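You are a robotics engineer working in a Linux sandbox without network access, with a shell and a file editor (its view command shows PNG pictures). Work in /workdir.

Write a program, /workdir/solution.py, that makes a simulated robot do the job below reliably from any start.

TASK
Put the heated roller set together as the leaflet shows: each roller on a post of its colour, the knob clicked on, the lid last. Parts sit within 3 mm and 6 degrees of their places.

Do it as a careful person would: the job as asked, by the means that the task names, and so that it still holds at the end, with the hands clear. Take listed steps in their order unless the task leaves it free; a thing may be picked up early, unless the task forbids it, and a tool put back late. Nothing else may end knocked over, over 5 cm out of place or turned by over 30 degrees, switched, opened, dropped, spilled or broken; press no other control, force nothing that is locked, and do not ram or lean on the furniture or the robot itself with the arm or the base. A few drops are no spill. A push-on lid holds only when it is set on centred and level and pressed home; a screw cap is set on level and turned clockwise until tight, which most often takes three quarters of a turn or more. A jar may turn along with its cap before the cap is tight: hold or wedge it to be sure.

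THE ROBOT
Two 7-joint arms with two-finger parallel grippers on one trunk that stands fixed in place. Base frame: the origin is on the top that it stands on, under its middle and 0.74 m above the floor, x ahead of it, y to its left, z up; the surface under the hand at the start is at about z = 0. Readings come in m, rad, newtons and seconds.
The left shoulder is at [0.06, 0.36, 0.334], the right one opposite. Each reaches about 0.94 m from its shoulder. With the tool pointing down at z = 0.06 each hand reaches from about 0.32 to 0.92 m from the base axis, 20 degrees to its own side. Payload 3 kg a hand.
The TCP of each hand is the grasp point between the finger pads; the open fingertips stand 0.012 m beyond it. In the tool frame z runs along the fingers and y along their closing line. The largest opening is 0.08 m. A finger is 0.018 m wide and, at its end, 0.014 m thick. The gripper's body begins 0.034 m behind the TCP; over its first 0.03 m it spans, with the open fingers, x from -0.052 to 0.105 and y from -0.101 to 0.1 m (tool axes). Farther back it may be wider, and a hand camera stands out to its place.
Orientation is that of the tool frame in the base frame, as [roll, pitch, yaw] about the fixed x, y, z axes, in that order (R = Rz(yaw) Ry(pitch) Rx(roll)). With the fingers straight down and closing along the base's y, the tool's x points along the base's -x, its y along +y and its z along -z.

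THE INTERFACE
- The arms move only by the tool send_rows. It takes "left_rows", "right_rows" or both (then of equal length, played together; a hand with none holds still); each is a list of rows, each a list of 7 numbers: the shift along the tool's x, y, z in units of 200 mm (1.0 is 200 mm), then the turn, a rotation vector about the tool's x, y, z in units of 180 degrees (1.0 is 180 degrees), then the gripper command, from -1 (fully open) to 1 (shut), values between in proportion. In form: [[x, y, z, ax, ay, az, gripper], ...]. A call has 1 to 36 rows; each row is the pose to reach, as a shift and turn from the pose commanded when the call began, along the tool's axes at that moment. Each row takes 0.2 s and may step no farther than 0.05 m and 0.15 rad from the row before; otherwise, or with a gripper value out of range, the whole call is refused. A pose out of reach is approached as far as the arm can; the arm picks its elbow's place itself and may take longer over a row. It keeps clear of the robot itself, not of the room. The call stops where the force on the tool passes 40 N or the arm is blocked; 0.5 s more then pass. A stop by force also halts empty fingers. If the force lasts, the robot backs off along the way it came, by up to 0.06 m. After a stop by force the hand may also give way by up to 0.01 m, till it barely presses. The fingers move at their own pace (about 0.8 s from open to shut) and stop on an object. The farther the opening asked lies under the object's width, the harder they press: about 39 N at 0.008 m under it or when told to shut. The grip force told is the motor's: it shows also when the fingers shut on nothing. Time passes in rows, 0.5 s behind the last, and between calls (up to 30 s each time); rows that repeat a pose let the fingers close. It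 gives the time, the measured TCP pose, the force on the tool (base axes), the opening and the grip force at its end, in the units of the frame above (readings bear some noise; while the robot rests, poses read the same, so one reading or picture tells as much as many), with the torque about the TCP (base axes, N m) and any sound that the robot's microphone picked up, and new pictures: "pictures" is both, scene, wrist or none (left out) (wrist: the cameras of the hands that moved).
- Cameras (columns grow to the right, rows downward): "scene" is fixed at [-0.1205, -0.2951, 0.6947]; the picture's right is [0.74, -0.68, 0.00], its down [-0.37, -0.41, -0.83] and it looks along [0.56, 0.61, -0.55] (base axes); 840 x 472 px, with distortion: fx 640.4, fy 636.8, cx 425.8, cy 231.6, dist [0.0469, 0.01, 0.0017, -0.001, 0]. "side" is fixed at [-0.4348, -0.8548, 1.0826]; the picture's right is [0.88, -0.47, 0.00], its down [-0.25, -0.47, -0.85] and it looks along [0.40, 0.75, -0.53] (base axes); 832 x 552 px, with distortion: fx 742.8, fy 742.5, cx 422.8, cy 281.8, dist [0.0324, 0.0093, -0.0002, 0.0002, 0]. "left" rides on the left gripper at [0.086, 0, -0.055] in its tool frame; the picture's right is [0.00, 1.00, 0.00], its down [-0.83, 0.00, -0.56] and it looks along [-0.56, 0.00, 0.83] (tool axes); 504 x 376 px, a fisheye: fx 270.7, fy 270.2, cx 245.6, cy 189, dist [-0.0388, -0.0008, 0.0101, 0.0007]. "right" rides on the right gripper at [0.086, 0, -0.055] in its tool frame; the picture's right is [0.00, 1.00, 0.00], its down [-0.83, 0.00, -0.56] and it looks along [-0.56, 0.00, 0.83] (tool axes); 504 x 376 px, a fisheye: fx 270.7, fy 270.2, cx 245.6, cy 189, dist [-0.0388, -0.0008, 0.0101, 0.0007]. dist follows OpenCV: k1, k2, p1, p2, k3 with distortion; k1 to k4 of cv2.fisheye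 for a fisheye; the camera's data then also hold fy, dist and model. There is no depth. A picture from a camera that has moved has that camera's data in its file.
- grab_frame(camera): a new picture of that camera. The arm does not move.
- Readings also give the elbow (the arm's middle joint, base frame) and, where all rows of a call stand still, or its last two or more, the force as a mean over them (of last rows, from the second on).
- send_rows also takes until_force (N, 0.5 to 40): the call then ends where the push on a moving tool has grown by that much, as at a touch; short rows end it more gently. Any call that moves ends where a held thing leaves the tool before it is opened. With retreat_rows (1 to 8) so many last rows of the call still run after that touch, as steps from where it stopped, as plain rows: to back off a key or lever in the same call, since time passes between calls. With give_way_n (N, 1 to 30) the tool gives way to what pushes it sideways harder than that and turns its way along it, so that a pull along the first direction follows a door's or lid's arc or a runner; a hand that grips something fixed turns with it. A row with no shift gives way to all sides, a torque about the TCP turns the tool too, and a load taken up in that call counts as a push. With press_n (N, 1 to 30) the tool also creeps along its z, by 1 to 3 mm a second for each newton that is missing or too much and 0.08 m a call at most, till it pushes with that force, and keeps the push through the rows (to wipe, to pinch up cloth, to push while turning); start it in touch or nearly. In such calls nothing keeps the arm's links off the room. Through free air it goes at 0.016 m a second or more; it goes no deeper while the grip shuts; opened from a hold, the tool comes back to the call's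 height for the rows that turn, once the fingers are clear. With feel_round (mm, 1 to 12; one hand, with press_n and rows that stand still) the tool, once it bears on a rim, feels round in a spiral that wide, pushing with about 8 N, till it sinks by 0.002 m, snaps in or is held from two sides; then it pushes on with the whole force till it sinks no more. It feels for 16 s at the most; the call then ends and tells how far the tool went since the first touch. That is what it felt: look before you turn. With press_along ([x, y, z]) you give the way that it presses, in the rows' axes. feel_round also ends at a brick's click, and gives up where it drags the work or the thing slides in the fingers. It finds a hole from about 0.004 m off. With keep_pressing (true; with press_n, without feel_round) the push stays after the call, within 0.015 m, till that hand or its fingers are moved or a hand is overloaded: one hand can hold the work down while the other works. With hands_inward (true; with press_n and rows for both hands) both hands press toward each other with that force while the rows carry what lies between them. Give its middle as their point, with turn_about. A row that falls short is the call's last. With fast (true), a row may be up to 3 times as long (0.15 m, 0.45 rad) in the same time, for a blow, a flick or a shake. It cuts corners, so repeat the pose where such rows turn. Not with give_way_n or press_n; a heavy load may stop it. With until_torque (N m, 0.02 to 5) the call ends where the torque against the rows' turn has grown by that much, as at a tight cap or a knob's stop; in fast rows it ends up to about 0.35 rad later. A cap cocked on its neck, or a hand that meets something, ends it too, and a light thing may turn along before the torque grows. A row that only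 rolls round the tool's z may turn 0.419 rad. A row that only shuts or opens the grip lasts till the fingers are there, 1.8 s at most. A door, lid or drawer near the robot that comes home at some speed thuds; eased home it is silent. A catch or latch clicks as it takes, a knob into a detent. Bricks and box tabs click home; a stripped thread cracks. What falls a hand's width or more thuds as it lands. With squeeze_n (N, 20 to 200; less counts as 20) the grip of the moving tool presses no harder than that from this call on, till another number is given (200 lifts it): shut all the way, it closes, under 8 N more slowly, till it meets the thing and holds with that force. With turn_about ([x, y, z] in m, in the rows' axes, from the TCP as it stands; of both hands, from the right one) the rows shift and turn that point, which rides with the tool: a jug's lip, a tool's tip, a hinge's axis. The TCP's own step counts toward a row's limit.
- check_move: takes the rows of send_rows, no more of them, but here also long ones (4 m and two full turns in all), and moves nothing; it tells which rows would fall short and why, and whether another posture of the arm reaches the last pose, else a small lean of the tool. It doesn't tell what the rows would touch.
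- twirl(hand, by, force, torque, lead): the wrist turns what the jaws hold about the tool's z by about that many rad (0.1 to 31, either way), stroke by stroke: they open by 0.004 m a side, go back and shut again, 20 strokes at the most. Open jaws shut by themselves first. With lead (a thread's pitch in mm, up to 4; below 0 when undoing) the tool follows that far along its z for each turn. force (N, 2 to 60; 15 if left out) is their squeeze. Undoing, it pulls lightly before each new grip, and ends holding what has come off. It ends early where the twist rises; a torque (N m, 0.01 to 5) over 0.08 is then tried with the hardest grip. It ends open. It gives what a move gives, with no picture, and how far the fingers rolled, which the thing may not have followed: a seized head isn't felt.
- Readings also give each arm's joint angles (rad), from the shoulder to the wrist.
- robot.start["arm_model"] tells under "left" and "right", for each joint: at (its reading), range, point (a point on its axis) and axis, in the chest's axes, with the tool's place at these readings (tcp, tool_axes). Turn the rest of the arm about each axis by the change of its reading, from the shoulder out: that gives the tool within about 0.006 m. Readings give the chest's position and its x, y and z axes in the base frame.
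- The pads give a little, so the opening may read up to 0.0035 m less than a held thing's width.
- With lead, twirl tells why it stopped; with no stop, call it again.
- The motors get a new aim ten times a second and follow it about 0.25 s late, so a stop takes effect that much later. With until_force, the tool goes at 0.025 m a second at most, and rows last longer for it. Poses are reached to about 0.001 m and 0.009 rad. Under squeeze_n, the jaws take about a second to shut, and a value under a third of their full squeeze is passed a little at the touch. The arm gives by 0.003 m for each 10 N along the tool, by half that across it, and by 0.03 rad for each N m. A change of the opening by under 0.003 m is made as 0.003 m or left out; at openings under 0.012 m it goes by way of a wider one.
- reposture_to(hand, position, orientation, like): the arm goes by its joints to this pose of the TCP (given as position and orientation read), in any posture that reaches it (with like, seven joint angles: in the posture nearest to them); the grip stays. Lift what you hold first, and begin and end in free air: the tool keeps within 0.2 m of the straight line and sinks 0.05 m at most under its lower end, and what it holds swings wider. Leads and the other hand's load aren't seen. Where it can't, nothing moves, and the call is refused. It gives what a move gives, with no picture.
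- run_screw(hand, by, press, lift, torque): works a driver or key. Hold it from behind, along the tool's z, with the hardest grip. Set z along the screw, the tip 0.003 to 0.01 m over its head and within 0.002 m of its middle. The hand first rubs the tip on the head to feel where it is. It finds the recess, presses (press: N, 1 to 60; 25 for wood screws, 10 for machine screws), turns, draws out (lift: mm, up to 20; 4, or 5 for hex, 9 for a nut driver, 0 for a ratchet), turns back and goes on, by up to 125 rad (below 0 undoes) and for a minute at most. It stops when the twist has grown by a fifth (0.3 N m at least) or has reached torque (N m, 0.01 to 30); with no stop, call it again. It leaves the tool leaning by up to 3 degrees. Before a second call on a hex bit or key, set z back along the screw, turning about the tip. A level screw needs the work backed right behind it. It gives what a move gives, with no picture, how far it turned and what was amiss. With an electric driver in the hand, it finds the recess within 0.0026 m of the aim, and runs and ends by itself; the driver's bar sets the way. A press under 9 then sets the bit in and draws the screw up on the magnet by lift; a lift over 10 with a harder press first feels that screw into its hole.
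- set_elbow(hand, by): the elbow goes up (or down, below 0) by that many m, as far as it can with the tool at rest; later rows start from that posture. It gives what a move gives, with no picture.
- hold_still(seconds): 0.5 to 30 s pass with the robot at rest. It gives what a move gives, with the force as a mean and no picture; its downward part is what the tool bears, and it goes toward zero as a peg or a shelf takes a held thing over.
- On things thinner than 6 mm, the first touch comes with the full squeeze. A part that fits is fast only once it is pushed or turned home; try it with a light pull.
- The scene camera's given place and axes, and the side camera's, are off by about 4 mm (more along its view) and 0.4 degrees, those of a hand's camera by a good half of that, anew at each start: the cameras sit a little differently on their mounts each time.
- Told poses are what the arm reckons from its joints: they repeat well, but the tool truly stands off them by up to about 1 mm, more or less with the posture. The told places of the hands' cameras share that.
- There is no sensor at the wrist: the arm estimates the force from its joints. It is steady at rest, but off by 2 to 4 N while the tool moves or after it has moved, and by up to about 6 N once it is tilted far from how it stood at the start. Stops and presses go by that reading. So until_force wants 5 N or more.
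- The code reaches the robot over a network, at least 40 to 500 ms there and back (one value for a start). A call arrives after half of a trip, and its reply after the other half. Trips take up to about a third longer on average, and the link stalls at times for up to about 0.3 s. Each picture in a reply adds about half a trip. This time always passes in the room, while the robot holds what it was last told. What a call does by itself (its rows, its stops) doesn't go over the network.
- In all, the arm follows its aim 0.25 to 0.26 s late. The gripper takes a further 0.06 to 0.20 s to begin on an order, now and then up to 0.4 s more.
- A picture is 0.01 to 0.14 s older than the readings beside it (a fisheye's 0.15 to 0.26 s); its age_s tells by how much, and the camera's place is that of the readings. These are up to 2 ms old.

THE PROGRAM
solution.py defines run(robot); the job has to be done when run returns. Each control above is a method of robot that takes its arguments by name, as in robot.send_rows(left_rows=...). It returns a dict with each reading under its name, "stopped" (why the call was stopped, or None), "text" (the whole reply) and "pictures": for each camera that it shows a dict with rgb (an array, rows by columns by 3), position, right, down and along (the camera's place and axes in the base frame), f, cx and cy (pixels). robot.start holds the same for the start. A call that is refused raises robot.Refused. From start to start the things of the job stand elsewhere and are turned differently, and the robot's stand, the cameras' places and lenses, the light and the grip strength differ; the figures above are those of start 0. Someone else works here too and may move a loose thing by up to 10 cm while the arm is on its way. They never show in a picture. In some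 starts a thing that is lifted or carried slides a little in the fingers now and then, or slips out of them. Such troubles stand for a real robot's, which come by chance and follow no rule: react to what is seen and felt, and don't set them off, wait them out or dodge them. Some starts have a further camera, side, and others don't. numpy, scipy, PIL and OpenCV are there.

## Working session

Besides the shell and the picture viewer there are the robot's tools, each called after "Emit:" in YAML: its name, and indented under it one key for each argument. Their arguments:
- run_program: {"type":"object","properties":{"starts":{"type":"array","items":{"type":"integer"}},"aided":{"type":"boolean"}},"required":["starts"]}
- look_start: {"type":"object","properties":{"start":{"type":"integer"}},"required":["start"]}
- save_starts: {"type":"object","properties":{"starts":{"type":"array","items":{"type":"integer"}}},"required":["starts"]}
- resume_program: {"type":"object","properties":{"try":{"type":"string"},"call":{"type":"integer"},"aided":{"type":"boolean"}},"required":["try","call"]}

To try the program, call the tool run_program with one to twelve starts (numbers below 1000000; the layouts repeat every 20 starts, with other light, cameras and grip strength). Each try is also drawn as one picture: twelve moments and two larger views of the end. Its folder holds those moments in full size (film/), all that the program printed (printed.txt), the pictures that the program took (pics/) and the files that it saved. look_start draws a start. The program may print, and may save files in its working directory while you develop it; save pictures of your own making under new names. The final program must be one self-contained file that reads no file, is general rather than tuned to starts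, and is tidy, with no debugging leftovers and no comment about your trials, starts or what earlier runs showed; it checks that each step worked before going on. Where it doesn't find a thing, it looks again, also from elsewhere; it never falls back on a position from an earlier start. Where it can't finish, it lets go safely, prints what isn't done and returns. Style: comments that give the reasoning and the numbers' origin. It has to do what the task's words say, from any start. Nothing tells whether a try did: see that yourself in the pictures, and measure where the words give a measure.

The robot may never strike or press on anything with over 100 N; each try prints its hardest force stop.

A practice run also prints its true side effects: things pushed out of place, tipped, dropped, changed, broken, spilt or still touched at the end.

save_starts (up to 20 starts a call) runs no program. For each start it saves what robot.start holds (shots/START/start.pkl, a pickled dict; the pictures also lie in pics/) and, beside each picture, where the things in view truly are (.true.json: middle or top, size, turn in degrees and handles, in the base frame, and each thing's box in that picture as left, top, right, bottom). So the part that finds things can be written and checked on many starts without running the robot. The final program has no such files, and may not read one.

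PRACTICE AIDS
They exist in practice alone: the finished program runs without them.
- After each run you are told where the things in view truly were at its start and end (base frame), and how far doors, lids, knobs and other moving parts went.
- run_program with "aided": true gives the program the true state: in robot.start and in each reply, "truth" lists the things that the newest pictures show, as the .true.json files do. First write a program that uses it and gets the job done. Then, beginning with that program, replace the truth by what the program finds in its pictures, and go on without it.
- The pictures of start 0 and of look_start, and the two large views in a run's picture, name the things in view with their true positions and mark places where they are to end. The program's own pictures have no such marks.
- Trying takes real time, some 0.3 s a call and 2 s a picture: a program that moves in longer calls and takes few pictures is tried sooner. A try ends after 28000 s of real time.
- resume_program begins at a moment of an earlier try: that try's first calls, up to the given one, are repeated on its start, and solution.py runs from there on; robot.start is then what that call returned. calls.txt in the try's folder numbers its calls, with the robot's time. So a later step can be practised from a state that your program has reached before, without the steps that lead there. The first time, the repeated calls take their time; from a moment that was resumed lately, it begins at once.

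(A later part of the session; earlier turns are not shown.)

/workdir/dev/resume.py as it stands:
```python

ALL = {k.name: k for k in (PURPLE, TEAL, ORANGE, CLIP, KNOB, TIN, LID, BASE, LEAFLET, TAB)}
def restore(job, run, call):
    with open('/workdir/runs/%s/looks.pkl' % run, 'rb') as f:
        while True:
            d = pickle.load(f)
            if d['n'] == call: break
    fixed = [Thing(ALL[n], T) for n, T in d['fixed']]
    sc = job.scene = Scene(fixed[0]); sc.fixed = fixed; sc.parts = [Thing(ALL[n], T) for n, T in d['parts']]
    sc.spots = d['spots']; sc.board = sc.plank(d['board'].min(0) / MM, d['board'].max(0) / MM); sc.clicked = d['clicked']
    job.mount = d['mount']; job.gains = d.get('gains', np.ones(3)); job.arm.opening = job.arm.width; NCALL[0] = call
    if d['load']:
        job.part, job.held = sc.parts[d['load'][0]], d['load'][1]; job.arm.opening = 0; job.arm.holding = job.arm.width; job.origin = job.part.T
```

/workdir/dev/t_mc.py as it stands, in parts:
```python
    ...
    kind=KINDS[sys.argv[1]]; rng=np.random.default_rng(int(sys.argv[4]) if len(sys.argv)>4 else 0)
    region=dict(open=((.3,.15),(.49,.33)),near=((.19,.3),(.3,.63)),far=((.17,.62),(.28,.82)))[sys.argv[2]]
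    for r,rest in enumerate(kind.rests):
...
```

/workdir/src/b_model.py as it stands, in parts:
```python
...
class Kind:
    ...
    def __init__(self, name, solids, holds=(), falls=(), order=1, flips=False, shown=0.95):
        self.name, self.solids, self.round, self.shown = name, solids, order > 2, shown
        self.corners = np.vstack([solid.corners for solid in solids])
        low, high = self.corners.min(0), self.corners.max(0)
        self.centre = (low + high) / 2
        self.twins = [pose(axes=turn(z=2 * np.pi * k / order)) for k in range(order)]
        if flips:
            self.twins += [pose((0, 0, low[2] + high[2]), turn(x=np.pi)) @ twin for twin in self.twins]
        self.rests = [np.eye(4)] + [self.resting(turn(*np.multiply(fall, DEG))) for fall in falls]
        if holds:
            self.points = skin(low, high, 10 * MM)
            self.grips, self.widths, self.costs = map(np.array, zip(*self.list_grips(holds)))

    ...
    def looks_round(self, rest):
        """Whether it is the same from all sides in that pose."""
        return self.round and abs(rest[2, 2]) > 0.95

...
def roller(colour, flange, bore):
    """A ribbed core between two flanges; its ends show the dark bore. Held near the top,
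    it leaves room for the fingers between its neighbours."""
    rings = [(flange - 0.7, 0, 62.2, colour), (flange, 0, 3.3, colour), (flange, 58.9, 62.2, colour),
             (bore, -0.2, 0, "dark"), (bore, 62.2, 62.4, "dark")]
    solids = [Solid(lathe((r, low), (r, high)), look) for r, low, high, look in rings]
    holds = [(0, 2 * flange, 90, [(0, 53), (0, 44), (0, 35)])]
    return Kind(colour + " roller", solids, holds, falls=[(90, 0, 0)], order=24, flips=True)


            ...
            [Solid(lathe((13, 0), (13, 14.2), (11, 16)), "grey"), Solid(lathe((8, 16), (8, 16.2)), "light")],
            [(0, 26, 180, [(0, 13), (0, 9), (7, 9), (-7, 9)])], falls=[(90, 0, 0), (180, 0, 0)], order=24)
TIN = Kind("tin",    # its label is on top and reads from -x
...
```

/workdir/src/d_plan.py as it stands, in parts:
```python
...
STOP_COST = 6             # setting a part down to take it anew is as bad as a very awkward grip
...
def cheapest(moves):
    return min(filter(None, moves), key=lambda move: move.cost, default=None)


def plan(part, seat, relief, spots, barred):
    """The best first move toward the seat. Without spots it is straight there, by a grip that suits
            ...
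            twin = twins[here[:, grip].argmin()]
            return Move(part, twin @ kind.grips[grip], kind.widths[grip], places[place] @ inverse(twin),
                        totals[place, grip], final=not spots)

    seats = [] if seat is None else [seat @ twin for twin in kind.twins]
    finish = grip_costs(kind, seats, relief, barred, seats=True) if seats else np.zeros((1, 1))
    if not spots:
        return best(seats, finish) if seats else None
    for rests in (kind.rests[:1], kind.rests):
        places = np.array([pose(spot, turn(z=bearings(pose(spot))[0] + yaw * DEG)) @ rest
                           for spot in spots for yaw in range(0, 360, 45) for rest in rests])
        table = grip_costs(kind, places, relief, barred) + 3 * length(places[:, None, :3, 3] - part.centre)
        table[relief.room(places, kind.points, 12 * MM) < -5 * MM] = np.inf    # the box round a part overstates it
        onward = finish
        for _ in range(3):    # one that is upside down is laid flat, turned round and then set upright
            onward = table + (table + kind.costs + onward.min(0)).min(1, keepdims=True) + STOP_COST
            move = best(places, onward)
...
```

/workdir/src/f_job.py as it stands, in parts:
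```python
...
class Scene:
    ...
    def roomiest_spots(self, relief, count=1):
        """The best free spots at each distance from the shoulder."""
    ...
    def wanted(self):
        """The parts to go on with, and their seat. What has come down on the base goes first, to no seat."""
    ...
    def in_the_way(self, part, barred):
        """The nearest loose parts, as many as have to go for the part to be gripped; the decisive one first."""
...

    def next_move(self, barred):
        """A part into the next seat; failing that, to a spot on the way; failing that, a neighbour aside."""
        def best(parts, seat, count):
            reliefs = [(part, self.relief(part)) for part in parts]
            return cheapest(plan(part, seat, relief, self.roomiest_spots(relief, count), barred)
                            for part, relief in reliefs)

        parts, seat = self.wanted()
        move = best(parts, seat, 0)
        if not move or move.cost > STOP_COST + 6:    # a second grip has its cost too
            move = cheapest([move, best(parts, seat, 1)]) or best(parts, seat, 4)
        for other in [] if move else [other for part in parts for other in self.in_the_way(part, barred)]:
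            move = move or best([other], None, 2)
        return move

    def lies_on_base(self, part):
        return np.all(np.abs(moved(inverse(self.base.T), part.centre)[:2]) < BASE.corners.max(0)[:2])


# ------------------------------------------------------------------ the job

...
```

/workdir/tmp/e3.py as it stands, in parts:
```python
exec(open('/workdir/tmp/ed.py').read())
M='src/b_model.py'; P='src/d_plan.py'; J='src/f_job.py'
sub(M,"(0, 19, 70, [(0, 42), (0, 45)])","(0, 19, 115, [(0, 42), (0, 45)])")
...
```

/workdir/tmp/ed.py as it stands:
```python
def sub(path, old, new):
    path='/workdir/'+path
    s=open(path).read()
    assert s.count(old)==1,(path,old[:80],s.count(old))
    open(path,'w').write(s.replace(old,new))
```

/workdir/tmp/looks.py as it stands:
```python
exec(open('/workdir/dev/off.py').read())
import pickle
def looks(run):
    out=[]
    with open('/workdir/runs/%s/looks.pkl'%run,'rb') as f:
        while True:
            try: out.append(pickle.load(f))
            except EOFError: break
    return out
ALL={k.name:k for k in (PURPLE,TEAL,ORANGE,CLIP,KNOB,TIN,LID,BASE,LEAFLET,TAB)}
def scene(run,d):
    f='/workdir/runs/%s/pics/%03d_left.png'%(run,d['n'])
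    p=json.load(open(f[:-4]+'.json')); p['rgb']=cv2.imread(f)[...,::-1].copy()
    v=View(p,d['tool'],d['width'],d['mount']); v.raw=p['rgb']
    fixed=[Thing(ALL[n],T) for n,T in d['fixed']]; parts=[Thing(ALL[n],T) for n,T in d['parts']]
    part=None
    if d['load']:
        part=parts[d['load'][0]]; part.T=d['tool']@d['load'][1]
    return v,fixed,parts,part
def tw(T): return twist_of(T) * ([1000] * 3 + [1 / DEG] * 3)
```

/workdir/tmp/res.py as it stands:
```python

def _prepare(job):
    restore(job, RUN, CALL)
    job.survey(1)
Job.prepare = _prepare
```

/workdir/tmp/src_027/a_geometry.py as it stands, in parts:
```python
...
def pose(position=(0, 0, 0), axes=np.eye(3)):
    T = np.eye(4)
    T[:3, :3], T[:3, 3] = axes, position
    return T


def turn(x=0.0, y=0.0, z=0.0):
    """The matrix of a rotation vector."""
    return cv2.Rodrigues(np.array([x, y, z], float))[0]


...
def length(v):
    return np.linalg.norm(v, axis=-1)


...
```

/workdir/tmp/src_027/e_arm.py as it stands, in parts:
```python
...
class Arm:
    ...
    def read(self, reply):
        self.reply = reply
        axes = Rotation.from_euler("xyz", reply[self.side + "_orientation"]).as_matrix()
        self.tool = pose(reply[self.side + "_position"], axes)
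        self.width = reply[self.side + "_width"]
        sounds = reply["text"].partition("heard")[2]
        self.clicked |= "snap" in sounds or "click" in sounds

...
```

View /workdir/tmp/a.png

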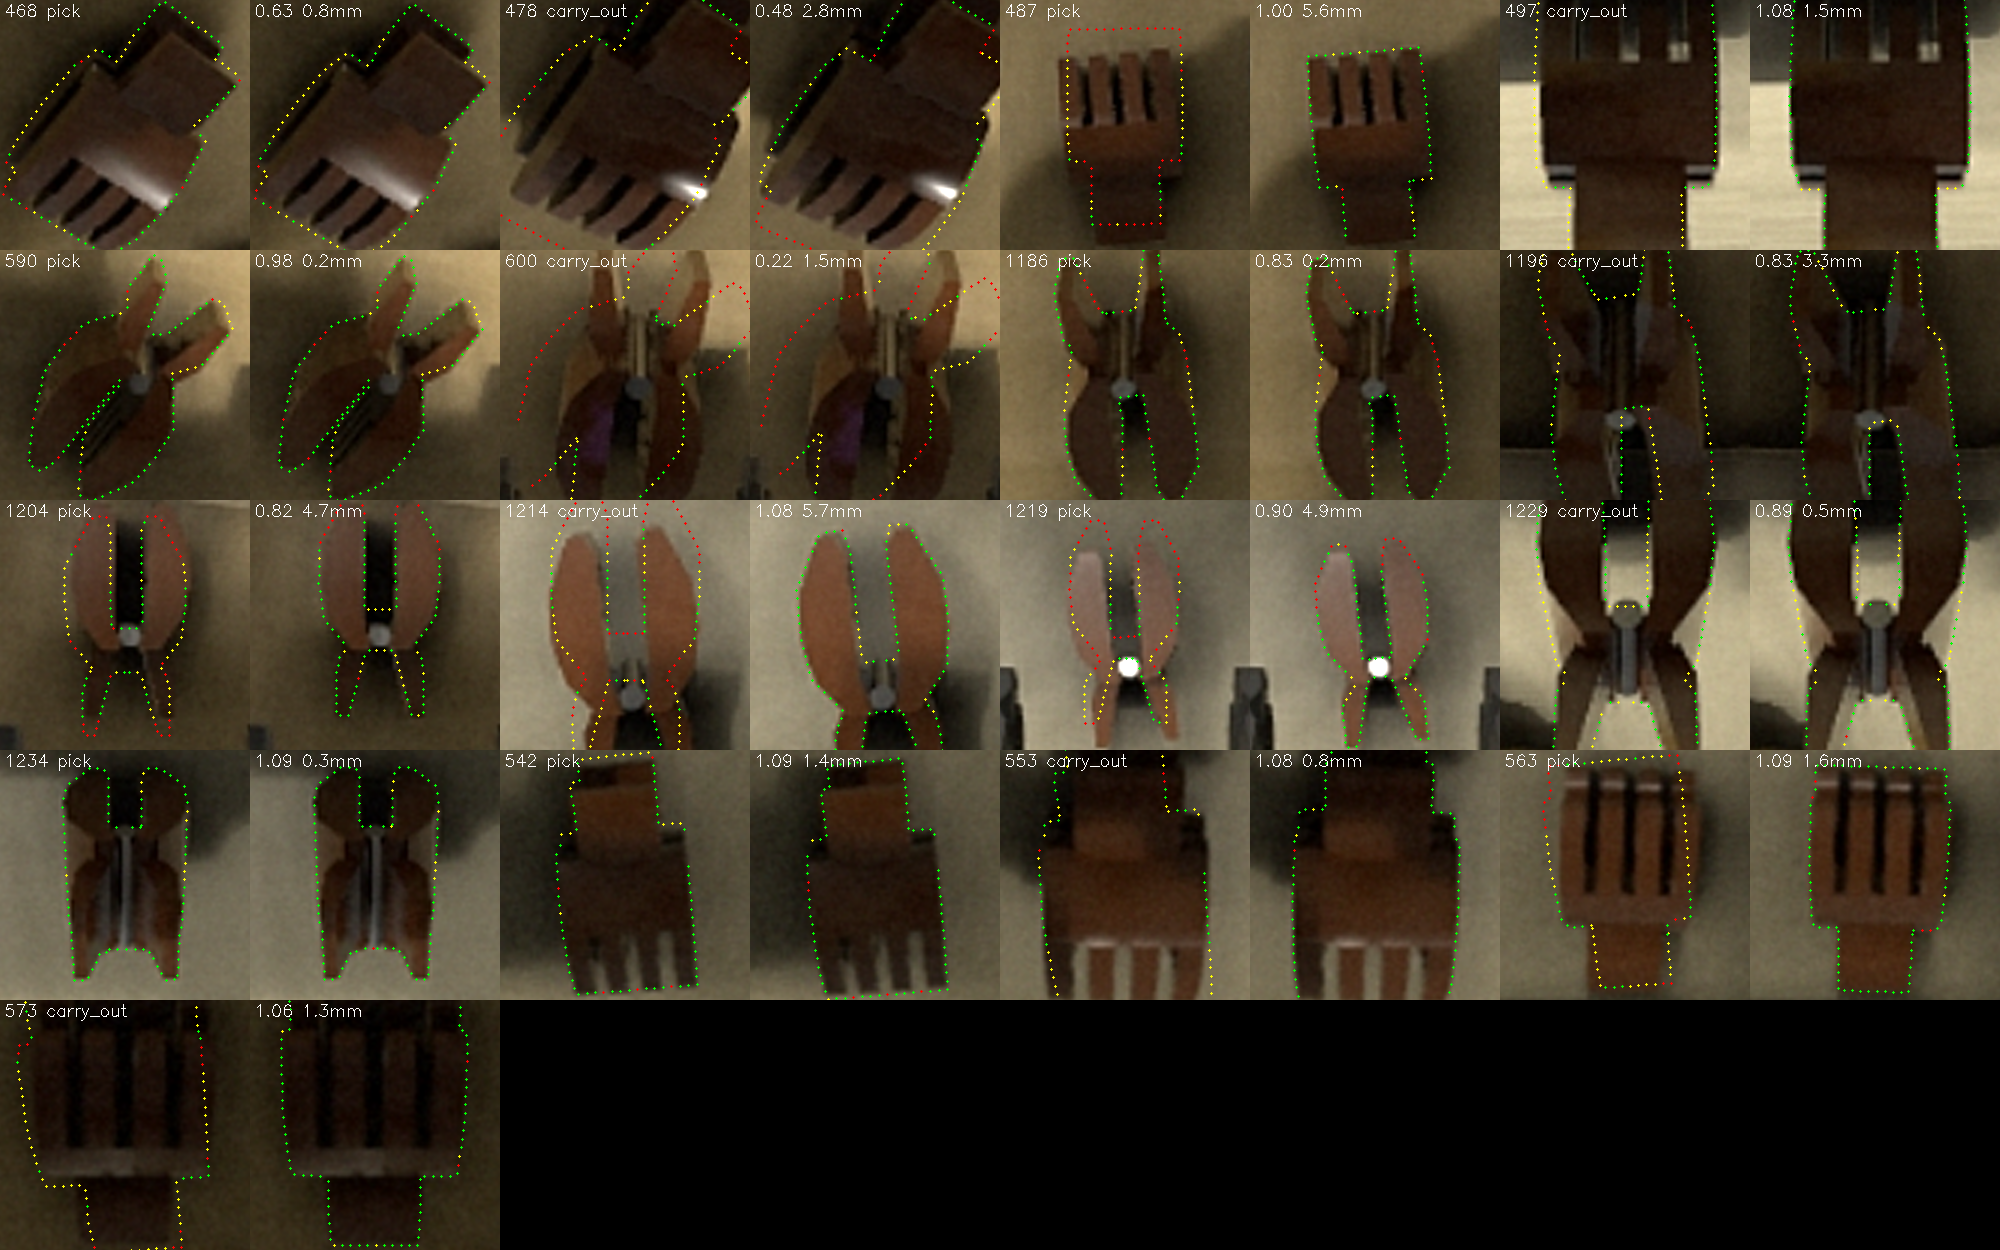

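```bash
cd /workdir; sed -i 's/region=dict(open=/region=dict(board=((.19,.14),(.5,.35)),open=/' dev/t_mc.py; (timeout 570 sh -c 'python3 dev/t_mc.py knob far 6 0; python3 dev/t_mc.py knob near 3 0;  python3 dev/t_mc.py purple board 10 0' > tmp/o1.txt & timeout 570 sh -c 'python3 dev/t_mc.py tin far 5 1; python3 dev/t_mc.py tin board 4 1' > tmp/o2.txt; wait); cat tmp/o1.txt; echo; cat tmp/o2.txt
```

```text
rest 0 [237. 766.  20.] -164 ok  F -15>-15 5 1s
rest 0 [264. 627.  21.]  -97 ok  s 5>5 17 | F -5>-5 1 4s
rest 0 [189. 793.  20.] -165 ok  F 0>-0 1 1s
rest 0 [184. 754.  20.] -127 ok  F 0>-0 1 1s
rest 0 [223. 798.  20.]  -24 ok  F -15>-15 4 1s
rest 0 [209. 734.  20.]  116 ok  F -5>-5 6 1s
rest 1 [196. 795.  25.]   21 BAD NONE 7s
rest 1 [192. 808.  25.]  131 BAD NONE 6s
rest 1 [182. 746.  25.]  -26 ok  s -30>60 30 | F -5>-5 1 6s
rest 1 [218. 811.  25.]  180 ok  F 60>-30 14 3s
rest 1 [217. 744.  25.]   -2 BAD NONE 7s
rest 1 [225. 726.  25.]  -77 BAD NONE 4s
rest 2 [216. 767.  20.] -104 BAD NONE 7s
rest 2 [273. 643.  20.]  -98 BAD lid s -0>0 9 | NONE 11s
rest 2 [272. 814.  20.]    5 BAD NONE 7s
rest 2 [265. 816.  20.]  -16 BAD NONE 7s
rest 2 [186. 815.  20.]  -40 BAD NONE 8s
rest 2 [258. 805.  20.]   96 BAD lid s -0>0 9 | NONE 12s
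rest 0 [260. 389.  21.]   15 BAD NONE 3s
rest 0 [192. 568.  21.]  -32 ok  F 20>20 7 1s
rest 0 [257. 541.  21.] -164 ok  F 20>20 8 1s
rest 1 [284. 311.  26.]  -97 BAD NONE 7s
rest 1 [209. 585.  25.] -165 BAD NONE 6s
rest 1 [223. 439.  26.]   10 BAD NONE 3s
rest 2 [204. 521.  21.] -127 BAD NONE 3s
rest 2 [258. 427.  21.]   -1 BAD NONE 3s
rest 2 [266. 428.  21.]   49 BAD NONE 3s
rest 0 [480. 311.  44.]    1 ok  F 0>-0 1 1s
rest 0 [456. 147.  44.]  -97 ok  F 0>-0 1 1s
rest 0 [283. 229.  44.]   10 ok  F 20>20 3 1s
rest 0 [494. 284.  44.] -126 ok  F 0>-0 1 1s
rest 0 [403. 222.  44.]   49 ok  F 0>-0 1 1s
rest 0 [341. 327.  44.]  -24 ok  F 15>15 3 1s
rest 0 [301. 260.  44.]  116 ok  F 20>20 3 1s
rest 0 [466. 188.  44.] -136 ok  F 0>-0 1 2s
rest 0 [264. 324.  44.]   21 ok  F 30>30 5 1s
rest 0 [437. 188.  44.]   19 ok  F 0>-0 1 2s
rest 1 [322. 270.  31.]   -2 BAD orange roller s 10>10 8 | orange roller s 25>25 10 | NONE 17s
rest 1 [479. 164.  31.]  -98 ok  s -25>65 22 | F -0>-0 1 5s
rest 1 [439. 334.  31.]   96 BAD NONE 3s
rest 1 [203. 294.  31.] -139 ok  orange roller s 25>25 10 | orange roller s 35>35 12 | F 45>-45 18 12s
rest 1 [297. 230.  31.]  -12 BAD teal roller s 5>5 7 | NONE 11s
rest 1 [465. 187.  31.]   45 ok  F 65>-25 11 1s
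rest 1 [279. 263.  31.] -161 BAD teal roller s 10>10 7 | NONE 11s
rest 1 [487. 218.  31.] -161 ok  F 45>-45 10 1s
rest 1 [193. 217.  31.]   28 ok  s -35>55 24 | F 0>-0 1 4s
rest 1 [483. 167.  31.]  -49 ok  s -25>65 21 | F 0>-0 1 4s

rest 0 [226. 810.  25.]   52 ok  s -5>-5 21 | F 10>10 6 4s
rest 0 [206. 778.  25.]  109 ok  s 25>25 20 | F 10>10 6 5s
rest 0 [220. 647.  25.]  145 ok  s -5>-5 21 | F 10>10 6 5s
rest 0 [192. 672.  25.]  -90 ok  s 0>0 19 | F 10>10 6 5s
rest 0 [201. 717.  25.]   -7 ok  s -5>-5 15 | F 10>10 6 5s
rest 1 [200. 652.  38.]  -11 ok  s 5>5 44 | s -35>55 25 | F 10>10 7 11s
rest 1 [227. 643.  38.] -136 ok  s 5>5 45 | s -35>55 27 | F 10>10 7 12s
rest 1 [235. 672.  38.]  -58 ok  s 0>0 43 | s -35>55 25 | F 10>10 7 12s
rest 1 [226. 722.  38.]  -89 ok  s -40>50 30 | F 10>10 7 4s
rest 1 [186. 784.  38.] -114 ok  s -40>50 30 | F 10>10 7 4s
rest 2 [191. 636.  24.]  -52 ok  s 55>55 66 | s -35>55 30 | F 10>10 8 11s
rest 2 [200. 621.  24.] -128 ok  s 5>5 44 | s -35>55 27 | F 10>10 8 12s
rest 2 [194. 748.  24.]  -70 ok  s 50>50 63 | s -35>55 30 | F 10>10 8 12s
rest 2 [197. 774.  24.]   76 ok  lid s -0>0 9 | s 55>-35 24 | F 10>10 6 9s
rest 2 [261. 633.  24.]  -63 ok  lid s -0>0 7 | s 0>0 43 | s -35>55 27 | F 10>10 8 16s
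rest 3 [188. 695.  24.]  114 BAD lid s -0>0 7 | lid s 0>0 7 | lid s 0>0 7 | lid s 0>0 7 | lid s 0>0 7 | lid s 0>0 7 | LOOP 25s
rest 3 [182. 747.  24.]  137 ok  s -5>-5 41 | s -35>55 25 | F 10>10 6 12s
rest 3 [208. 729.  24.]   71 ok  lid s -0>0 9 | s -25>65 40 | F 10>10 6 9s
rest 3 [247. 646.  24.]  135 BAD lid s -0>0 8 | lid s 0>0 8 | lid s 0>0 8 | lid s 0>0 8 | lid s 0>0 8 | lid s 0>0 8 | LOOP 25s
rest 3 [216. 753.  24.]  164 ok  s -10>-10 41 | s -35>55 25 | F 10>10 6 12s
rest 0 [349. 340.  26.]   52 BAD NONE 3s
rest 0 [484. 205.  26.]  152 ok  F 10>10 10 1s
rest 0 [447. 226.  26.] -162 ok  F 10>10 8 1s
rest 0 [199. 298.  26.] -166 ok  s 50>50 26 | F 10>10 8 4s
rest 1 [292. 306.  39.]  109 ok  s 25>25 42 | s -35>55 27 | F 10>10 7 11s
rest 1 [331. 168.  39.]  145 ok  s -35>55 27 | F 10>10 7 4s
rest 1 [253. 195.  39.]  -90 ok  s -25>-25 41 | s 60>-30 25 | F 10>10 6 11s
rest 1 [277. 242.  39.]   -7 ok  s 60>-30 28 | F 10>10 6 4s
rest 2 [488. 292.  25.] -165 BAD NONE 3s
rest 2 [276. 174.  25.]  -11 ok  s 55>-35 29 | F 10>10 7 4s
rest 2 [350. 164.  25.] -136 ok  s -35>55 27 | F 10>10 8 4s
rest 2 [431. 269.  25.]  -30 ok  s 10>10 36 | s 55>-35 28 | F 10>10 7 11s
rest 3 [202. 251.  25.]  165 ok  s 55>-35 27 | F 10>10 7 4s
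rest 3 [209. 275.  25.]  -53 ok  s 40>40 44 | s -35>55 25 | F 10>10 6 11s
rest 3 [374. 195.  25.]  -58 ok  s 0>0 32 | s -35>55 25 | F 10>10 6 11s
rest 3 [348. 247.  25.]  -89 ok  s 5>5 35 | s -35>55 25 | F 10>10 6 11s
```

```bash
cd /workdir; cat > tmp/e4.py <<'E'
exec(open('/workdir/tmp/ed.py').read())
M='src/b_model.py'; P='src/d_plan.py'; J='src/f_job.py'
sub(M,"holds, falls=[(90, 0, 0)], order=24, flips=True)","holds, falls=[(0, 90, 0)], order=24, flips=True)")
sub(M,"falls=[(90, 0, 0), (180, 0, 0)], order=24)","falls=[(0, 90, 0), (180, 0, 0)], order=24)")
sub(M,'''        if holds:
''','''        # The grips of a round part are listed from one side only, so it is laid down both ways.
        self.stops = self.rests + [rest @ pose(axes=turn(z=np.pi)) for rest in self.rests
                                   if self.round and not self.looks_round(rest)]
        if holds:
''')
sub(P,"for rests in (kind.rests[:1], kind.rests):","for rests in (kind.stops[:1], kind.stops):")
a=open('/workdir/'+J).read(); i=a.index("    def next_move(self, barred):"); j=a.index("    def lies_on_base")
sub(J,a[i:j],'''    def next_move(self, barred):
        """A part into the next seat; failing that, to a spot on the way; failing that, a neighbour aside."""
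        parts, seat = self.wanted()
        reliefs = [(part, self.relief(part)) for part in parts]

        def best(count):
            return cheapest(plan(part, seat, relief, self.roomiest_spots(relief, count), barred)
                            for part, relief in reliefs)

        move = best(0)
        if not move or move.cost > STOP_COST + 6:    # a second grip has its cost too
            move = cheapest([move, best(1)]) or best(4)
        for part in [] if move else parts:
            for other in self.in_the_way(part, barred):
                clear = 0.12 + length(other.kind.corners[:, :2]).max()
                spots = [spot for spot in self.roomiest_spots(self.relief(), 4) if length(spot - part.centre) > clear]
                move = move or plan(other, None, self.relief(other), spots, barred)
        return move

''')
E
python3 tmp/e4.py; (timeout 575 sh -c 'python3 dev/t_mc.py knob far 7 0 12; python3 dev/t_mc.py knob open 4 0 12; python3 dev/t_mc.py tin far 5 1 3' > tmp/o1.txt & timeout 575 sh -c 'python3 dev/t_mc.py purple board 14 0 1; python3 dev/t_mc.py orange board 10 1 1' > tmp/o2.txt; wait); cat tmp/o1.txt; echo; cat tmp/o2.txt
```

```text
rest 1 [237. 766.  25.] -164 ok  s -35>55 23 | F -5>-5 1 5s
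rest 1 [264. 627.  25.]  -97 ok  s 0>0 30 | F 60>-30 15 9s
rest 1 [189. 793.  25.] -165 ok  s -35>55 23 | F -5>-5 1 5s
rest 1 [184. 754.  25.] -127 ok  s -30>60 23 | F -5>-5 1 5s
rest 1 [246. 698.  25.]   49 ok  lid s -0>0 9 | tin s 0>0 8 | F 40>-50 10 10s
rest 1 [249. 725.  25.]  112 ok  lid s -0>0 9 | F 50>-40 22 4s
rest 1 [223. 798.  25.]  -24 ok  s -15>-15 29 | F 60>-30 15 9s
rest 2 [209. 734.  20.]  116 BAD NONE 8s
rest 2 [196. 795.  20.]   21 BAD NONE 7s
rest 2 [192. 808.  20.]  131 ok  s 55>-35 46 | F 60>-30 19 9s
rest 2 [182. 746.  20.]  -26 ok  s 55>-35 56 | F 60>-30 19 9s
rest 2 [218. 811.  20.]  180 ok  s 55>-35 53 | F 60>-30 19 9s
rest 2 [217. 744.  20.]   -2 BAD NONE 8s
rest 2 [225. 726.  20.]  -77 BAD lid s -0>0 9 | NONE 11s
rest 1 [421. 199.  26.]   15 ok  s 0>0 21 | F 60>-30 15 8s
rest 1 [303. 296.  26.]  -32 ok  s 25>25 29 | F 60>-30 15 7s
rest 1 [415. 281.  26.] -164 ok  s -0>0 28 | F 60>-30 15 8s
rest 1 [478. 297.  26.]    1 ok  s 5>5 29 | F 60>-30 15 8s
rest 2 [463. 156.  21.]  -97 BAD NONE 7s
rest 2 [333. 305.  21.] -165 BAD NONE 7s
rest 2 [357. 226.  21.]   10 BAD NONE 7s
rest 2 [324. 271.  21.] -127 BAD NONE 7s
rest 3 [226. 810.  24.]   52 ok  lid s -0>0 9 | s -30>60 26 | F 10>10 6 6s
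rest 3 [206. 778.  24.]  109 ok  s 25>25 47 | s -35>55 25 | F 10>10 6 10s
rest 3 [220. 647.  24.]  145 ok  s 55>55 68 | s -35>55 26 | F 10>10 6 10s
rest 3 [192. 672.  24.]  -90 ok  lid s -0>0 9 | s 55>-35 24 | F 10>10 6 6s
rest 3 [201. 717.  24.]   -7 ok  s -35>55 27 | F 10>10 6 3s

rest 1 [480. 311.  31.]    1 ok  s -0>0 20 | F 45>-45 8 4s
rest 1 [456. 147.  31.]  -97 ok  F 45>-45 10 1s
rest 1 [283. 229.  31.]   10 ok  teal roller s 10>10 7 | s 5>5 18 | F 45>-45 8 8s
rest 1 [403. 222.  31.]   49 ok  teal roller s 5>5 7 | s 0>0 18 | F 45>-45 8 8s
rest 1 [301. 260.  31.]  116 ok  teal roller s 5>5 7 | s 15>15 28 | F 45>-45 8 8s
rest 1 [466. 188.  31.] -136 ok  s 0>0 17 | F 45>-45 8 4s
rest 1 [437. 188.  31.]   19 ok  s 5>5 18 | F 45>-45 8 4s
rest 1 [322. 270.  31.]   -2 ok  teal roller s 10>10 7 | s 0>0 34 | F 45>-45 8 10s
rest 1 [484. 237.  31.]  -87 ok  s 20>20 28 | F 45>-45 8 4s
rest 1 [479. 164.  31.]  -98 ok  F 45>-45 10 1s
rest 1 [478. 343.  31.]    5 BAD NONE 1s
rest 1 [297. 230.  31.]  -12 ok  teal roller s 10>10 7 | s 5>5 22 | F 45>-45 8 7s
rest 1 [465. 187.  31.]   45 ok  s -0>0 17 | F 45>-45 8 3s
rest 1 [279. 263.  31.] -161 ok  teal roller s 10>10 7 | s 5>5 33 | F 45>-45 8 9s
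rest 1 [484. 205.  25.]  152 ok  s -25>65 20 | F 0>-0 1 3s
rest 1 [447. 226.  25.] -162 ok  s -25>65 19 | F 0>-0 1 3s
rest 1 [199. 298.  25.] -166 ok  clip s 30>30 29 | s 50>-40 22 | F 0>-0 1 10s
rest 1 [292. 306.  25.]  109 ok  s 40>-50 22 | F 0>-0 1 3s
rest 1 [331. 168.  25.]  145 ok  s -25>65 19 | F 0>-0 1 3s
rest 1 [253. 195.  25.]  -90 ok  s 40>-50 21 | F 0>-0 1 3s
rest 1 [277. 242.  25.]   -7 ok  s -25>65 19 | F 0>-0 1 3s
rest 1 [488. 292.  25.] -165 ok  s 0>0 36 | s -30>60 17 | F 0>-0 1 5s
rest 1 [276. 174.  25.]  -11 ok  s -25>65 19 | F 0>-0 1 3s
rest 1 [350. 164.  25.] -136 ok  s -25>65 19 | F 0>-0 1 3s
```

```bash
cd /workdir && ls && cat build.sh res.sh && wc -l src/* && ls runs 2>/dev/null | tail -30
```

```text
build.sh
dev
pics
res.sh
runs
shots
solution.py
src
start0
tmp
#!/bin/sh
cd /workdir
if [ "$1" = dev ]; then cat src/*.py dev/hooks.py > solution.py; else cat src/*.py > solution.py; fi
python3 -m py_compile solution.py && rm -rf __pycache__ && wc -l solution.py
#!/bin/sh
cd /workdir; ./build.sh dev; echo "RUN, CALL = '$1', $2" >> solution.py; cat dev/resume.py tmp/res.py >> solution.py
  132 src/a_geometry.py
  161 src/b_model.py
  266 src/c_vision.py
  244 src/d_plan.py
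   96 src/e_arm.py
  550 src/f_job.py
 1449 total
020_start35
021_start34
022_start36
022_start37
022_start38
022_start39
022_start40
022_start41
022_start42
022_start43
022_start44
022_start45
023_start36
024_start43
025_start43
026_start43
027_start1001
027_start1002
027_start1003
027_start1004
027_start2005
027_start2006
027_start2007
027_start3008
027_start3009
027_start3010
027_start4011
027_start4012
028_start4011
029_start4011
```

```bash
cd /workdir && cat src/a_geometry.py src/b_model.py
```

```text
"""Put the heated roller set together: rollers, clips, knob, tin and lid, in the leaflet's order.

The left hand does the work and its camera does the seeing. Every thing is a few convex
solids whose outline is fitted to the pictures. For each part the program picks a grip that
is free and in reach at both ends, or else sets the part down in the open to take it anew.
It looks before each grip, over each seat and after letting go, and feels each part home.
Whatever doesn't go as expected leads to a new look over the table and a new plan.
"""
import itertools
from operator import itemgetter

import cv2
import numpy as np
from scipy.spatial import ConvexHull
from scipy.spatial.transform import Rotation

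MM = 1e-3
DEG = np.pi / 180
UP = np.array([0.0, 0.0, 1.0])
first = itemgetter(0)


class Trouble(Exception):
    """A step didn't work out."""


# ------------------------------------------------------------------ poses and solids

def pose(position=(0, 0, 0), axes=np.eye(3)):
    T = np.eye(4)
    T[:3, :3], T[:3, 3] = axes, position
    return T


def turn(x=0.0, y=0.0, z=0.0):
    """The matrix of a rotation vector."""
    return cv2.Rodrigues(np.array([x, y, z], float))[0]


def twist(v):
    """The pose of a shift v[:3] with a rotation vector v[3:]."""
    return pose(v[:3], turn(*v[3:]))


def twist_of(T):
    return np.r_[T[:3, 3], Rotation.from_matrix(T[:3, :3]).as_rotvec()]


def inverse(T):
    return pose(-T[:3, :3].T @ T[:3, 3], T[:3, :3].T)


def moved(T, points):
    return points @ T[:3, :3].T + T[:3, 3]


def shifted(T, x=0.0, y=0.0, z=0.0):
    return pose(T[:3, 3] + (x, y, z), T[:3, :3])


def length(v):
    return np.linalg.norm(v, axis=-1)


def unit(v):
    return v / np.maximum(length(v), 1e-12)[..., None]


def spread(shifts_mm, turns_deg):
    """How far a pose may be off along and about its three axes."""
    return np.r_[np.multiply(shifts_mm, MM), np.multiply(turns_deg, DEG)]


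class Solid:
    """A convex piece given by its corners in mm. If it has a look, its outline is
    followed in the pictures."""

    def __init__(self, corners, look=None):
        hull = ConvexHull(np.array(corners, float) * MM)
        self.corners, self.look = hull.points[hull.vertices], look
        self.planes = np.unique(hull.equations.round(6), axis=0)
        self.centre = (hull.min_bound + hull.max_bound) / 2
        self.radius = length(self.corners - self.centre).max()

    def heights(self, T, points):
        """How far points lie outside each face, with the solid's frame at T."""
        return moved(inverse(T), points) @ self.planes[:, :3].T + self.planes[:, 3]

    def entry(self, T, eye, points, margin):
        """Where the rays from eye (0) through points (1) enter it; inf if they miss."""
        start = self.heights(T, eye) - margin
        fall = start - (self.heights(T, points) - margin)
        with np.errstate(divide="ignore", invalid="ignore"):
            cut = start / fall
        enter = np.where(fall >= 0, cut, 0).max(-1)
        leave = np.where(fall < 0, cut, np.inf).min(-1)
        return np.where(enter < leave, enter, np.inf)


def box(x, y, z):
    return list(itertools.product(x, y, z))


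def rounded(x, y, z, radius):
    """Corners of a box with rounded edges."""
    ways = unit(np.array([way for way in box(*[(-1, 0, 1)] * 3) if any(way)]))
    inner = box(*[(low + radius, high - radius) for low, high in (x, y, z)])
    return [corner + radius * way for corner in inner for way in ways]


def lathe(*rings, x=0.0, y=0.0):
    """Corners of a round piece with an upright axis, from (radius, z) pairs."""
    angles = np.arange(32) * np.pi / 16
    return [(x + r * np.cos(a), y + r * np.sin(a), z) for r, z in rings for a in angles]


def prism(half_length, profile, side=1):
    """Corners of a (y, z) profile drawn out along x."""
    return [(x, side * y, z) for x in (-half_length, half_length) for y, z in profile]


def walls(x, y, thickness, height):
    """Four walls round the rectangle x by y."""
    outer_x, outer_y = [(low - thickness, high + thickness) for low, high in (x, y)]
    return ([Solid(box((x[k], outer_x[k]), outer_y, (0, height))) for k in (0, 1)]
            + [Solid(box(outer_x, (y[k], outer_y[k]), (0, height))) for k in (0, 1)])


def skin(low, high, step):
    """Points all over the faces of a box."""
    points = np.array(box(*[np.linspace(a, b, int((b - a) / step) + 2) for a, b in zip(low, high)]))
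    return points[np.any((points == low) | (points == high), axis=1)]


# ------------------------------------------------------------------ the hand

SHOULDER = np.array([0.06, 0.36, 0.334])
DOWN = np.diag([-1.0, 1.0, -1.0])    # fingers down, the camera on the robot's side

# Boxes round the hand in mm, tool axes: palm, body, cable box, camera with bracket, last two links.
# They lie within the given spans of the gripper and are measured in the fixed cameras' pictures.
HAND = [((-22, -102, -55), (22, 102, -34)), ((-32, -102, -110), (32, 102, -55)),
        ((-53, -17, -84), (-30, 17, -49)), ((32, -15, -85), (108, 15, -52)),
        ((-44, -44, -150), (44, 44, -110)), ((-55, -55, -250), (55, 55, -150))]
# A finger's (y from the pad, z) profile in mm: the given tip, and the wider shank behind it.
FINGER = [[(0, 12), (14, 12), (14, -9), (0, -9)], [(0, -9), (14, -8), (25, -24), (25, -45), (0, -45)]]


def hand_axes(yaw, lean):
    """Fingers down, turned by yaw, and leaning away from the camera's side."""
    return turn(z=yaw) @ DOWN @ turn(y=lean)


def finger_solids(width):
    return [Solid(prism(9, np.add(profile, (width / 2 / MM, 0)), side))
            for profile in FINGER for side in (-1, 1)]


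def hand_points(width):
    """Points on the hand, close enough that no post or rail passes between them.
    The body is only known roughly, so it gets 3 mm more."""
    tip = skin((-9, 0, -8), (9, 14, 12), 7)
    shank = np.array([(x, y, z) for x in (-9, 0, 9) for y, z in ((19, -16), (25, -24), (25, -34), (5, -20))])
    finger = np.vstack([tip, shank]) + (0, width / 2 / MM, 0)
    body = [skin(np.subtract(low, 3), np.add(high, 3), 14 if high[2] > -53 else 25) for low, high in HAND]
    return np.vstack([finger, finger * (1, -1, 1), *body]) * MM


# ------------------------------------------------------------------ the set
# Sizes are in mm, from outlines fitted to close views and from the gripper's openings.

class Kind:
    """A sort of thing. A part's frame lies in the middle of its underside, z up.

    holds: how it can be gripped, best first: (turn of the closing line from y in degrees,
        width, largest lean from its z in degrees, points (across, up) to close on).
    falls: rotation vectors, in degrees, into the other poses in which it comes to rest.
    order: how many turns about z leave it the same. flips: it is the same upside down.
    shown: the share of its outline that usually shows as edges (less for gloss and pale on pale).
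    """

    def __init__(self, name, solids, holds=(), falls=(), order=1, flips=False, shown=0.95):
        self.name, self.solids, self.round, self.shown = name, solids, order > 2, shown
        self.corners = np.vstack([solid.corners for solid in solids])
        low, high = self.corners.min(0), self.corners.max(0)
        self.centre = (low + high) / 2
        self.twins = [pose(axes=turn(z=2 * np.pi * k / order)) for k in range(order)]
        if flips:
            self.twins += [pose((0, 0, low[2] + high[2]), turn(x=np.pi)) @ twin for twin in self.twins]
        self.rests = [np.eye(4)] + [self.resting(turn(*np.multiply(fall, DEG))) for fall in falls]
        # The grips of a round part are listed from one side only, so it is laid down both ways.
        self.stops = self.rests + [rest @ pose(axes=turn(z=np.pi)) for rest in self.rests
                                   if self.round and not self.looks_round(rest)]
        if holds:
            self.points = skin(low, high, 10 * MM)
            self.grips, self.widths, self.costs = map(np.array, zip(*self.list_grips(holds)))

    def resting(self, axes):
        x, y, _ = axes @ self.centre
        return pose((-x, -y, -(self.corners @ axes[2]).min()), axes)

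    def looks_round(self, rest):
        """Whether it is the same from all sides in that pose."""
        return self.round and abs(rest[2, 2]) > 0.95

    def list_grips(self, holds):
        """The tool's pose in the part's frame, the width and the cost of every grip."""
        sides = (0,) if self.round else (0, 180)
        for rank, (heading, width, most, points) in enumerate(holds):
            for (k, (across, up)), side, lean, (back, extra) in itertools.product(
                    enumerate(points), sides, range(-most, most + 1, 5), ((4, 0), (8, 0.5), (0, 0.7))):
                axes = hand_axes((heading + side) * DEG, lean * DEG)
                grip = pose((turn(z=heading * DEG) @ (across, 0, up) - back * axes[:, 2]) * MM, axes)
                if moved(inverse(grip), self.corners)[:, 2].min() > -28 * MM:    # the palm is at -34
                    yield grip, width * MM, 3 * rank + k + extra


def roller(colour, flange, bore):
    """A ribbed core between two flanges; its ends show the dark bore. Held near the top,
    it leaves room for the fingers between its neighbours."""
    rings = [(flange - 0.7, 0, 62.2, colour), (flange, 0, 3.3, colour), (flange, 58.9, 62.2, colour),
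             (bore, -0.2, 0, "dark"), (bore, 62.2, 62.4, "dark")]
    solids = [Solid(lathe((r, low), (r, high)), look) for r, low, high, look in rings]
    holds = [(0, 2 * flange, 90, [(0, 53), (0, 44), (0, 35)])]
    return Kind(colour + " roller", solids, holds, falls=[(0, 90, 0)], order=24, flips=True)


CLAW = [(4.7, 0), (7.7, 0), (12.3, 8.6), (12.5, 16.6), (11.6, 24), (5.5, 32), (3.8, 32), (3.6, 4)]
HINGE = [(0, 27), (4, 27), (4, 31), (0, 31)]
WING = [(2.5, 30), (4, 30), (9.5, 37.5), (9.5, 47), (7, 47)]

PURPLE, TEAL, ORANGE = roller("purple", 17.7, 9.8), roller("teal", 14.7, 8.3), roller("orange", 12, 6.8)
CLIP = Kind("clip",
            [Solid(prism(half, profile, side), "brown")
             for half, profile in ((13, CLAW), (13, HINGE), (7.8, WING)) for side in (-1, 1)],
            [(0, 19, 115, [(0, 42), (0, 45)]),
             (90, 26, 180, [(0, 22), (7, 20), (-7, 20), (5, 29), (-5, 29), (7, 10), (-7, 10)])],
            falls=[(0, 90, 0), (97, 0, 0), (180, 0, 0)], order=2, shown=0.85)
KNOB = Kind("knob",
            [Solid(lathe((13, 0), (13, 14.2), (11, 16)), "grey"), Solid(lathe((8, 16), (8, 16.2)), "light")],
            [(0, 26, 180, [(0, 13), (0, 9), (7, 9), (-7, 9)])], falls=[(0, 90, 0), (180, 0, 0)], order=24)
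TIN = Kind("tin",    # its label is on top and reads from -x
           [Solid(rounded((-11.8, 11.8), (-26, 26), (0, 26.2), 1.7), "pink")],
           [(0, 52, 180, [(0, 21), (7, 18), (-7, 18), (7, 9), (-7, 9), (0, 5)]),
            (90, 23.6, 120, [(0, 19), (18, 15), (-18, 15)])],
           falls=[(90, 0, 0), (0, 90, 0), (0, -90, 0)])
LID = Kind("lid",    # it is clear, so only its handle is followed
           [Solid(box((-121, 121), (-65, 65), (0, 72))),
            Solid(rounded((-35, 35), (-8, 8), (72.3, 92.3), 3), "white")],
           [(0, 16, 15, [(0, 85)])], order=2, shown=0.75)

# The base's frame lies in the middle of its deck, x pointing away from the control panel.
# Each post stands in a ring of its roller's colour and width.
BASE_HEIGHT = 40 * MM
POST_LINES = [(PURPLE, 65, 18, 8.5), (TEAL, 22, 15, 7), (ORANGE, -16, 12, 5.5)]    # x, radii of ring and post
POST_ROWS = (93, 46, -1, -48)
RAIL_Y, BAYS = -95.3, (69.5, 39.5, 9.5, -20.5)
BASE = Kind("base", [
    Solid(box((-99, 99), (-128, 128), (-40, 0))),
    *[Solid(lathe((ring, -0.1), (ring, 0), x=x, y=y), kind.solids[0].look)
      for kind, x, ring, _ in POST_LINES for y in POST_ROWS],
    *[Solid(lathe((post, 0), (post, 45), (post / 2, 50), x=x, y=y))
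      for _, x, _, post in POST_LINES for y in POST_ROWS],
    Solid(box((-36, 85), (RAIL_Y - 3, RAIL_Y + 3), (0, 18))),
    Solid(box((-36, 85), (RAIL_Y - 3, RAIL_Y + 3), (19, 19.5)), "light"),    # the rail's top
    Solid(lathe((3.5, 0), (3, 2), x=-72), "red"),                            # lamp
    Solid(lathe((3, 0), (3, 8), x=-72, y=80)),                               # the knob's spindle
    *walls((-43.7, 91), (-122, 121), 3, 8),                                  # the lid's rim
    *walls((-85.5, -58.5), (-97.8, -42.8), 3, 8)])                           # the tin's pocket
# Things to keep clear of: the leaflet leaning back by 30 degrees behind the base (base's frame),
# and the tab that each clip is laid out on (clip's frame).
LEAFLET = Kind("leaflet", [Solid([(x, y, z) for y in (-260, 240) for x, z in ((115, -52), (300, -52), (300, 268))])])
TAB = Kind("tab", [Solid(box((-12, 12), (-2, 2), (0, 10)))])

# Where the parts go in the base's frame, in the leaflet's order. The far bays are filled first
# so that the camera sees the rail ahead of each clip.
SEATS = [(kind, pose((x * MM, y * MM, 0), turn(z=yaw * DEG))) for kind, x, y, yaw in [
    *[(kind, x, y, 0) for kind, x, _, _ in POST_LINES for y in POST_ROWS],
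    *[(CLIP, x, RAIL_Y, 0) for x in BAYS],
    (KNOB, -72, 80, 0), (TIN, -72, -70.3, 0), (LID, 23.8, 0, 90)]]


class Thing:
    def __init__(self, kind, T):
        self.kind, self.T = kind, T

    @property
    def pieces(self):
        return [(solid, self.T) for solid in self.kind.solids]

    @property
    def centre(self):
        return moved(self.T, self.kind.centre)
```

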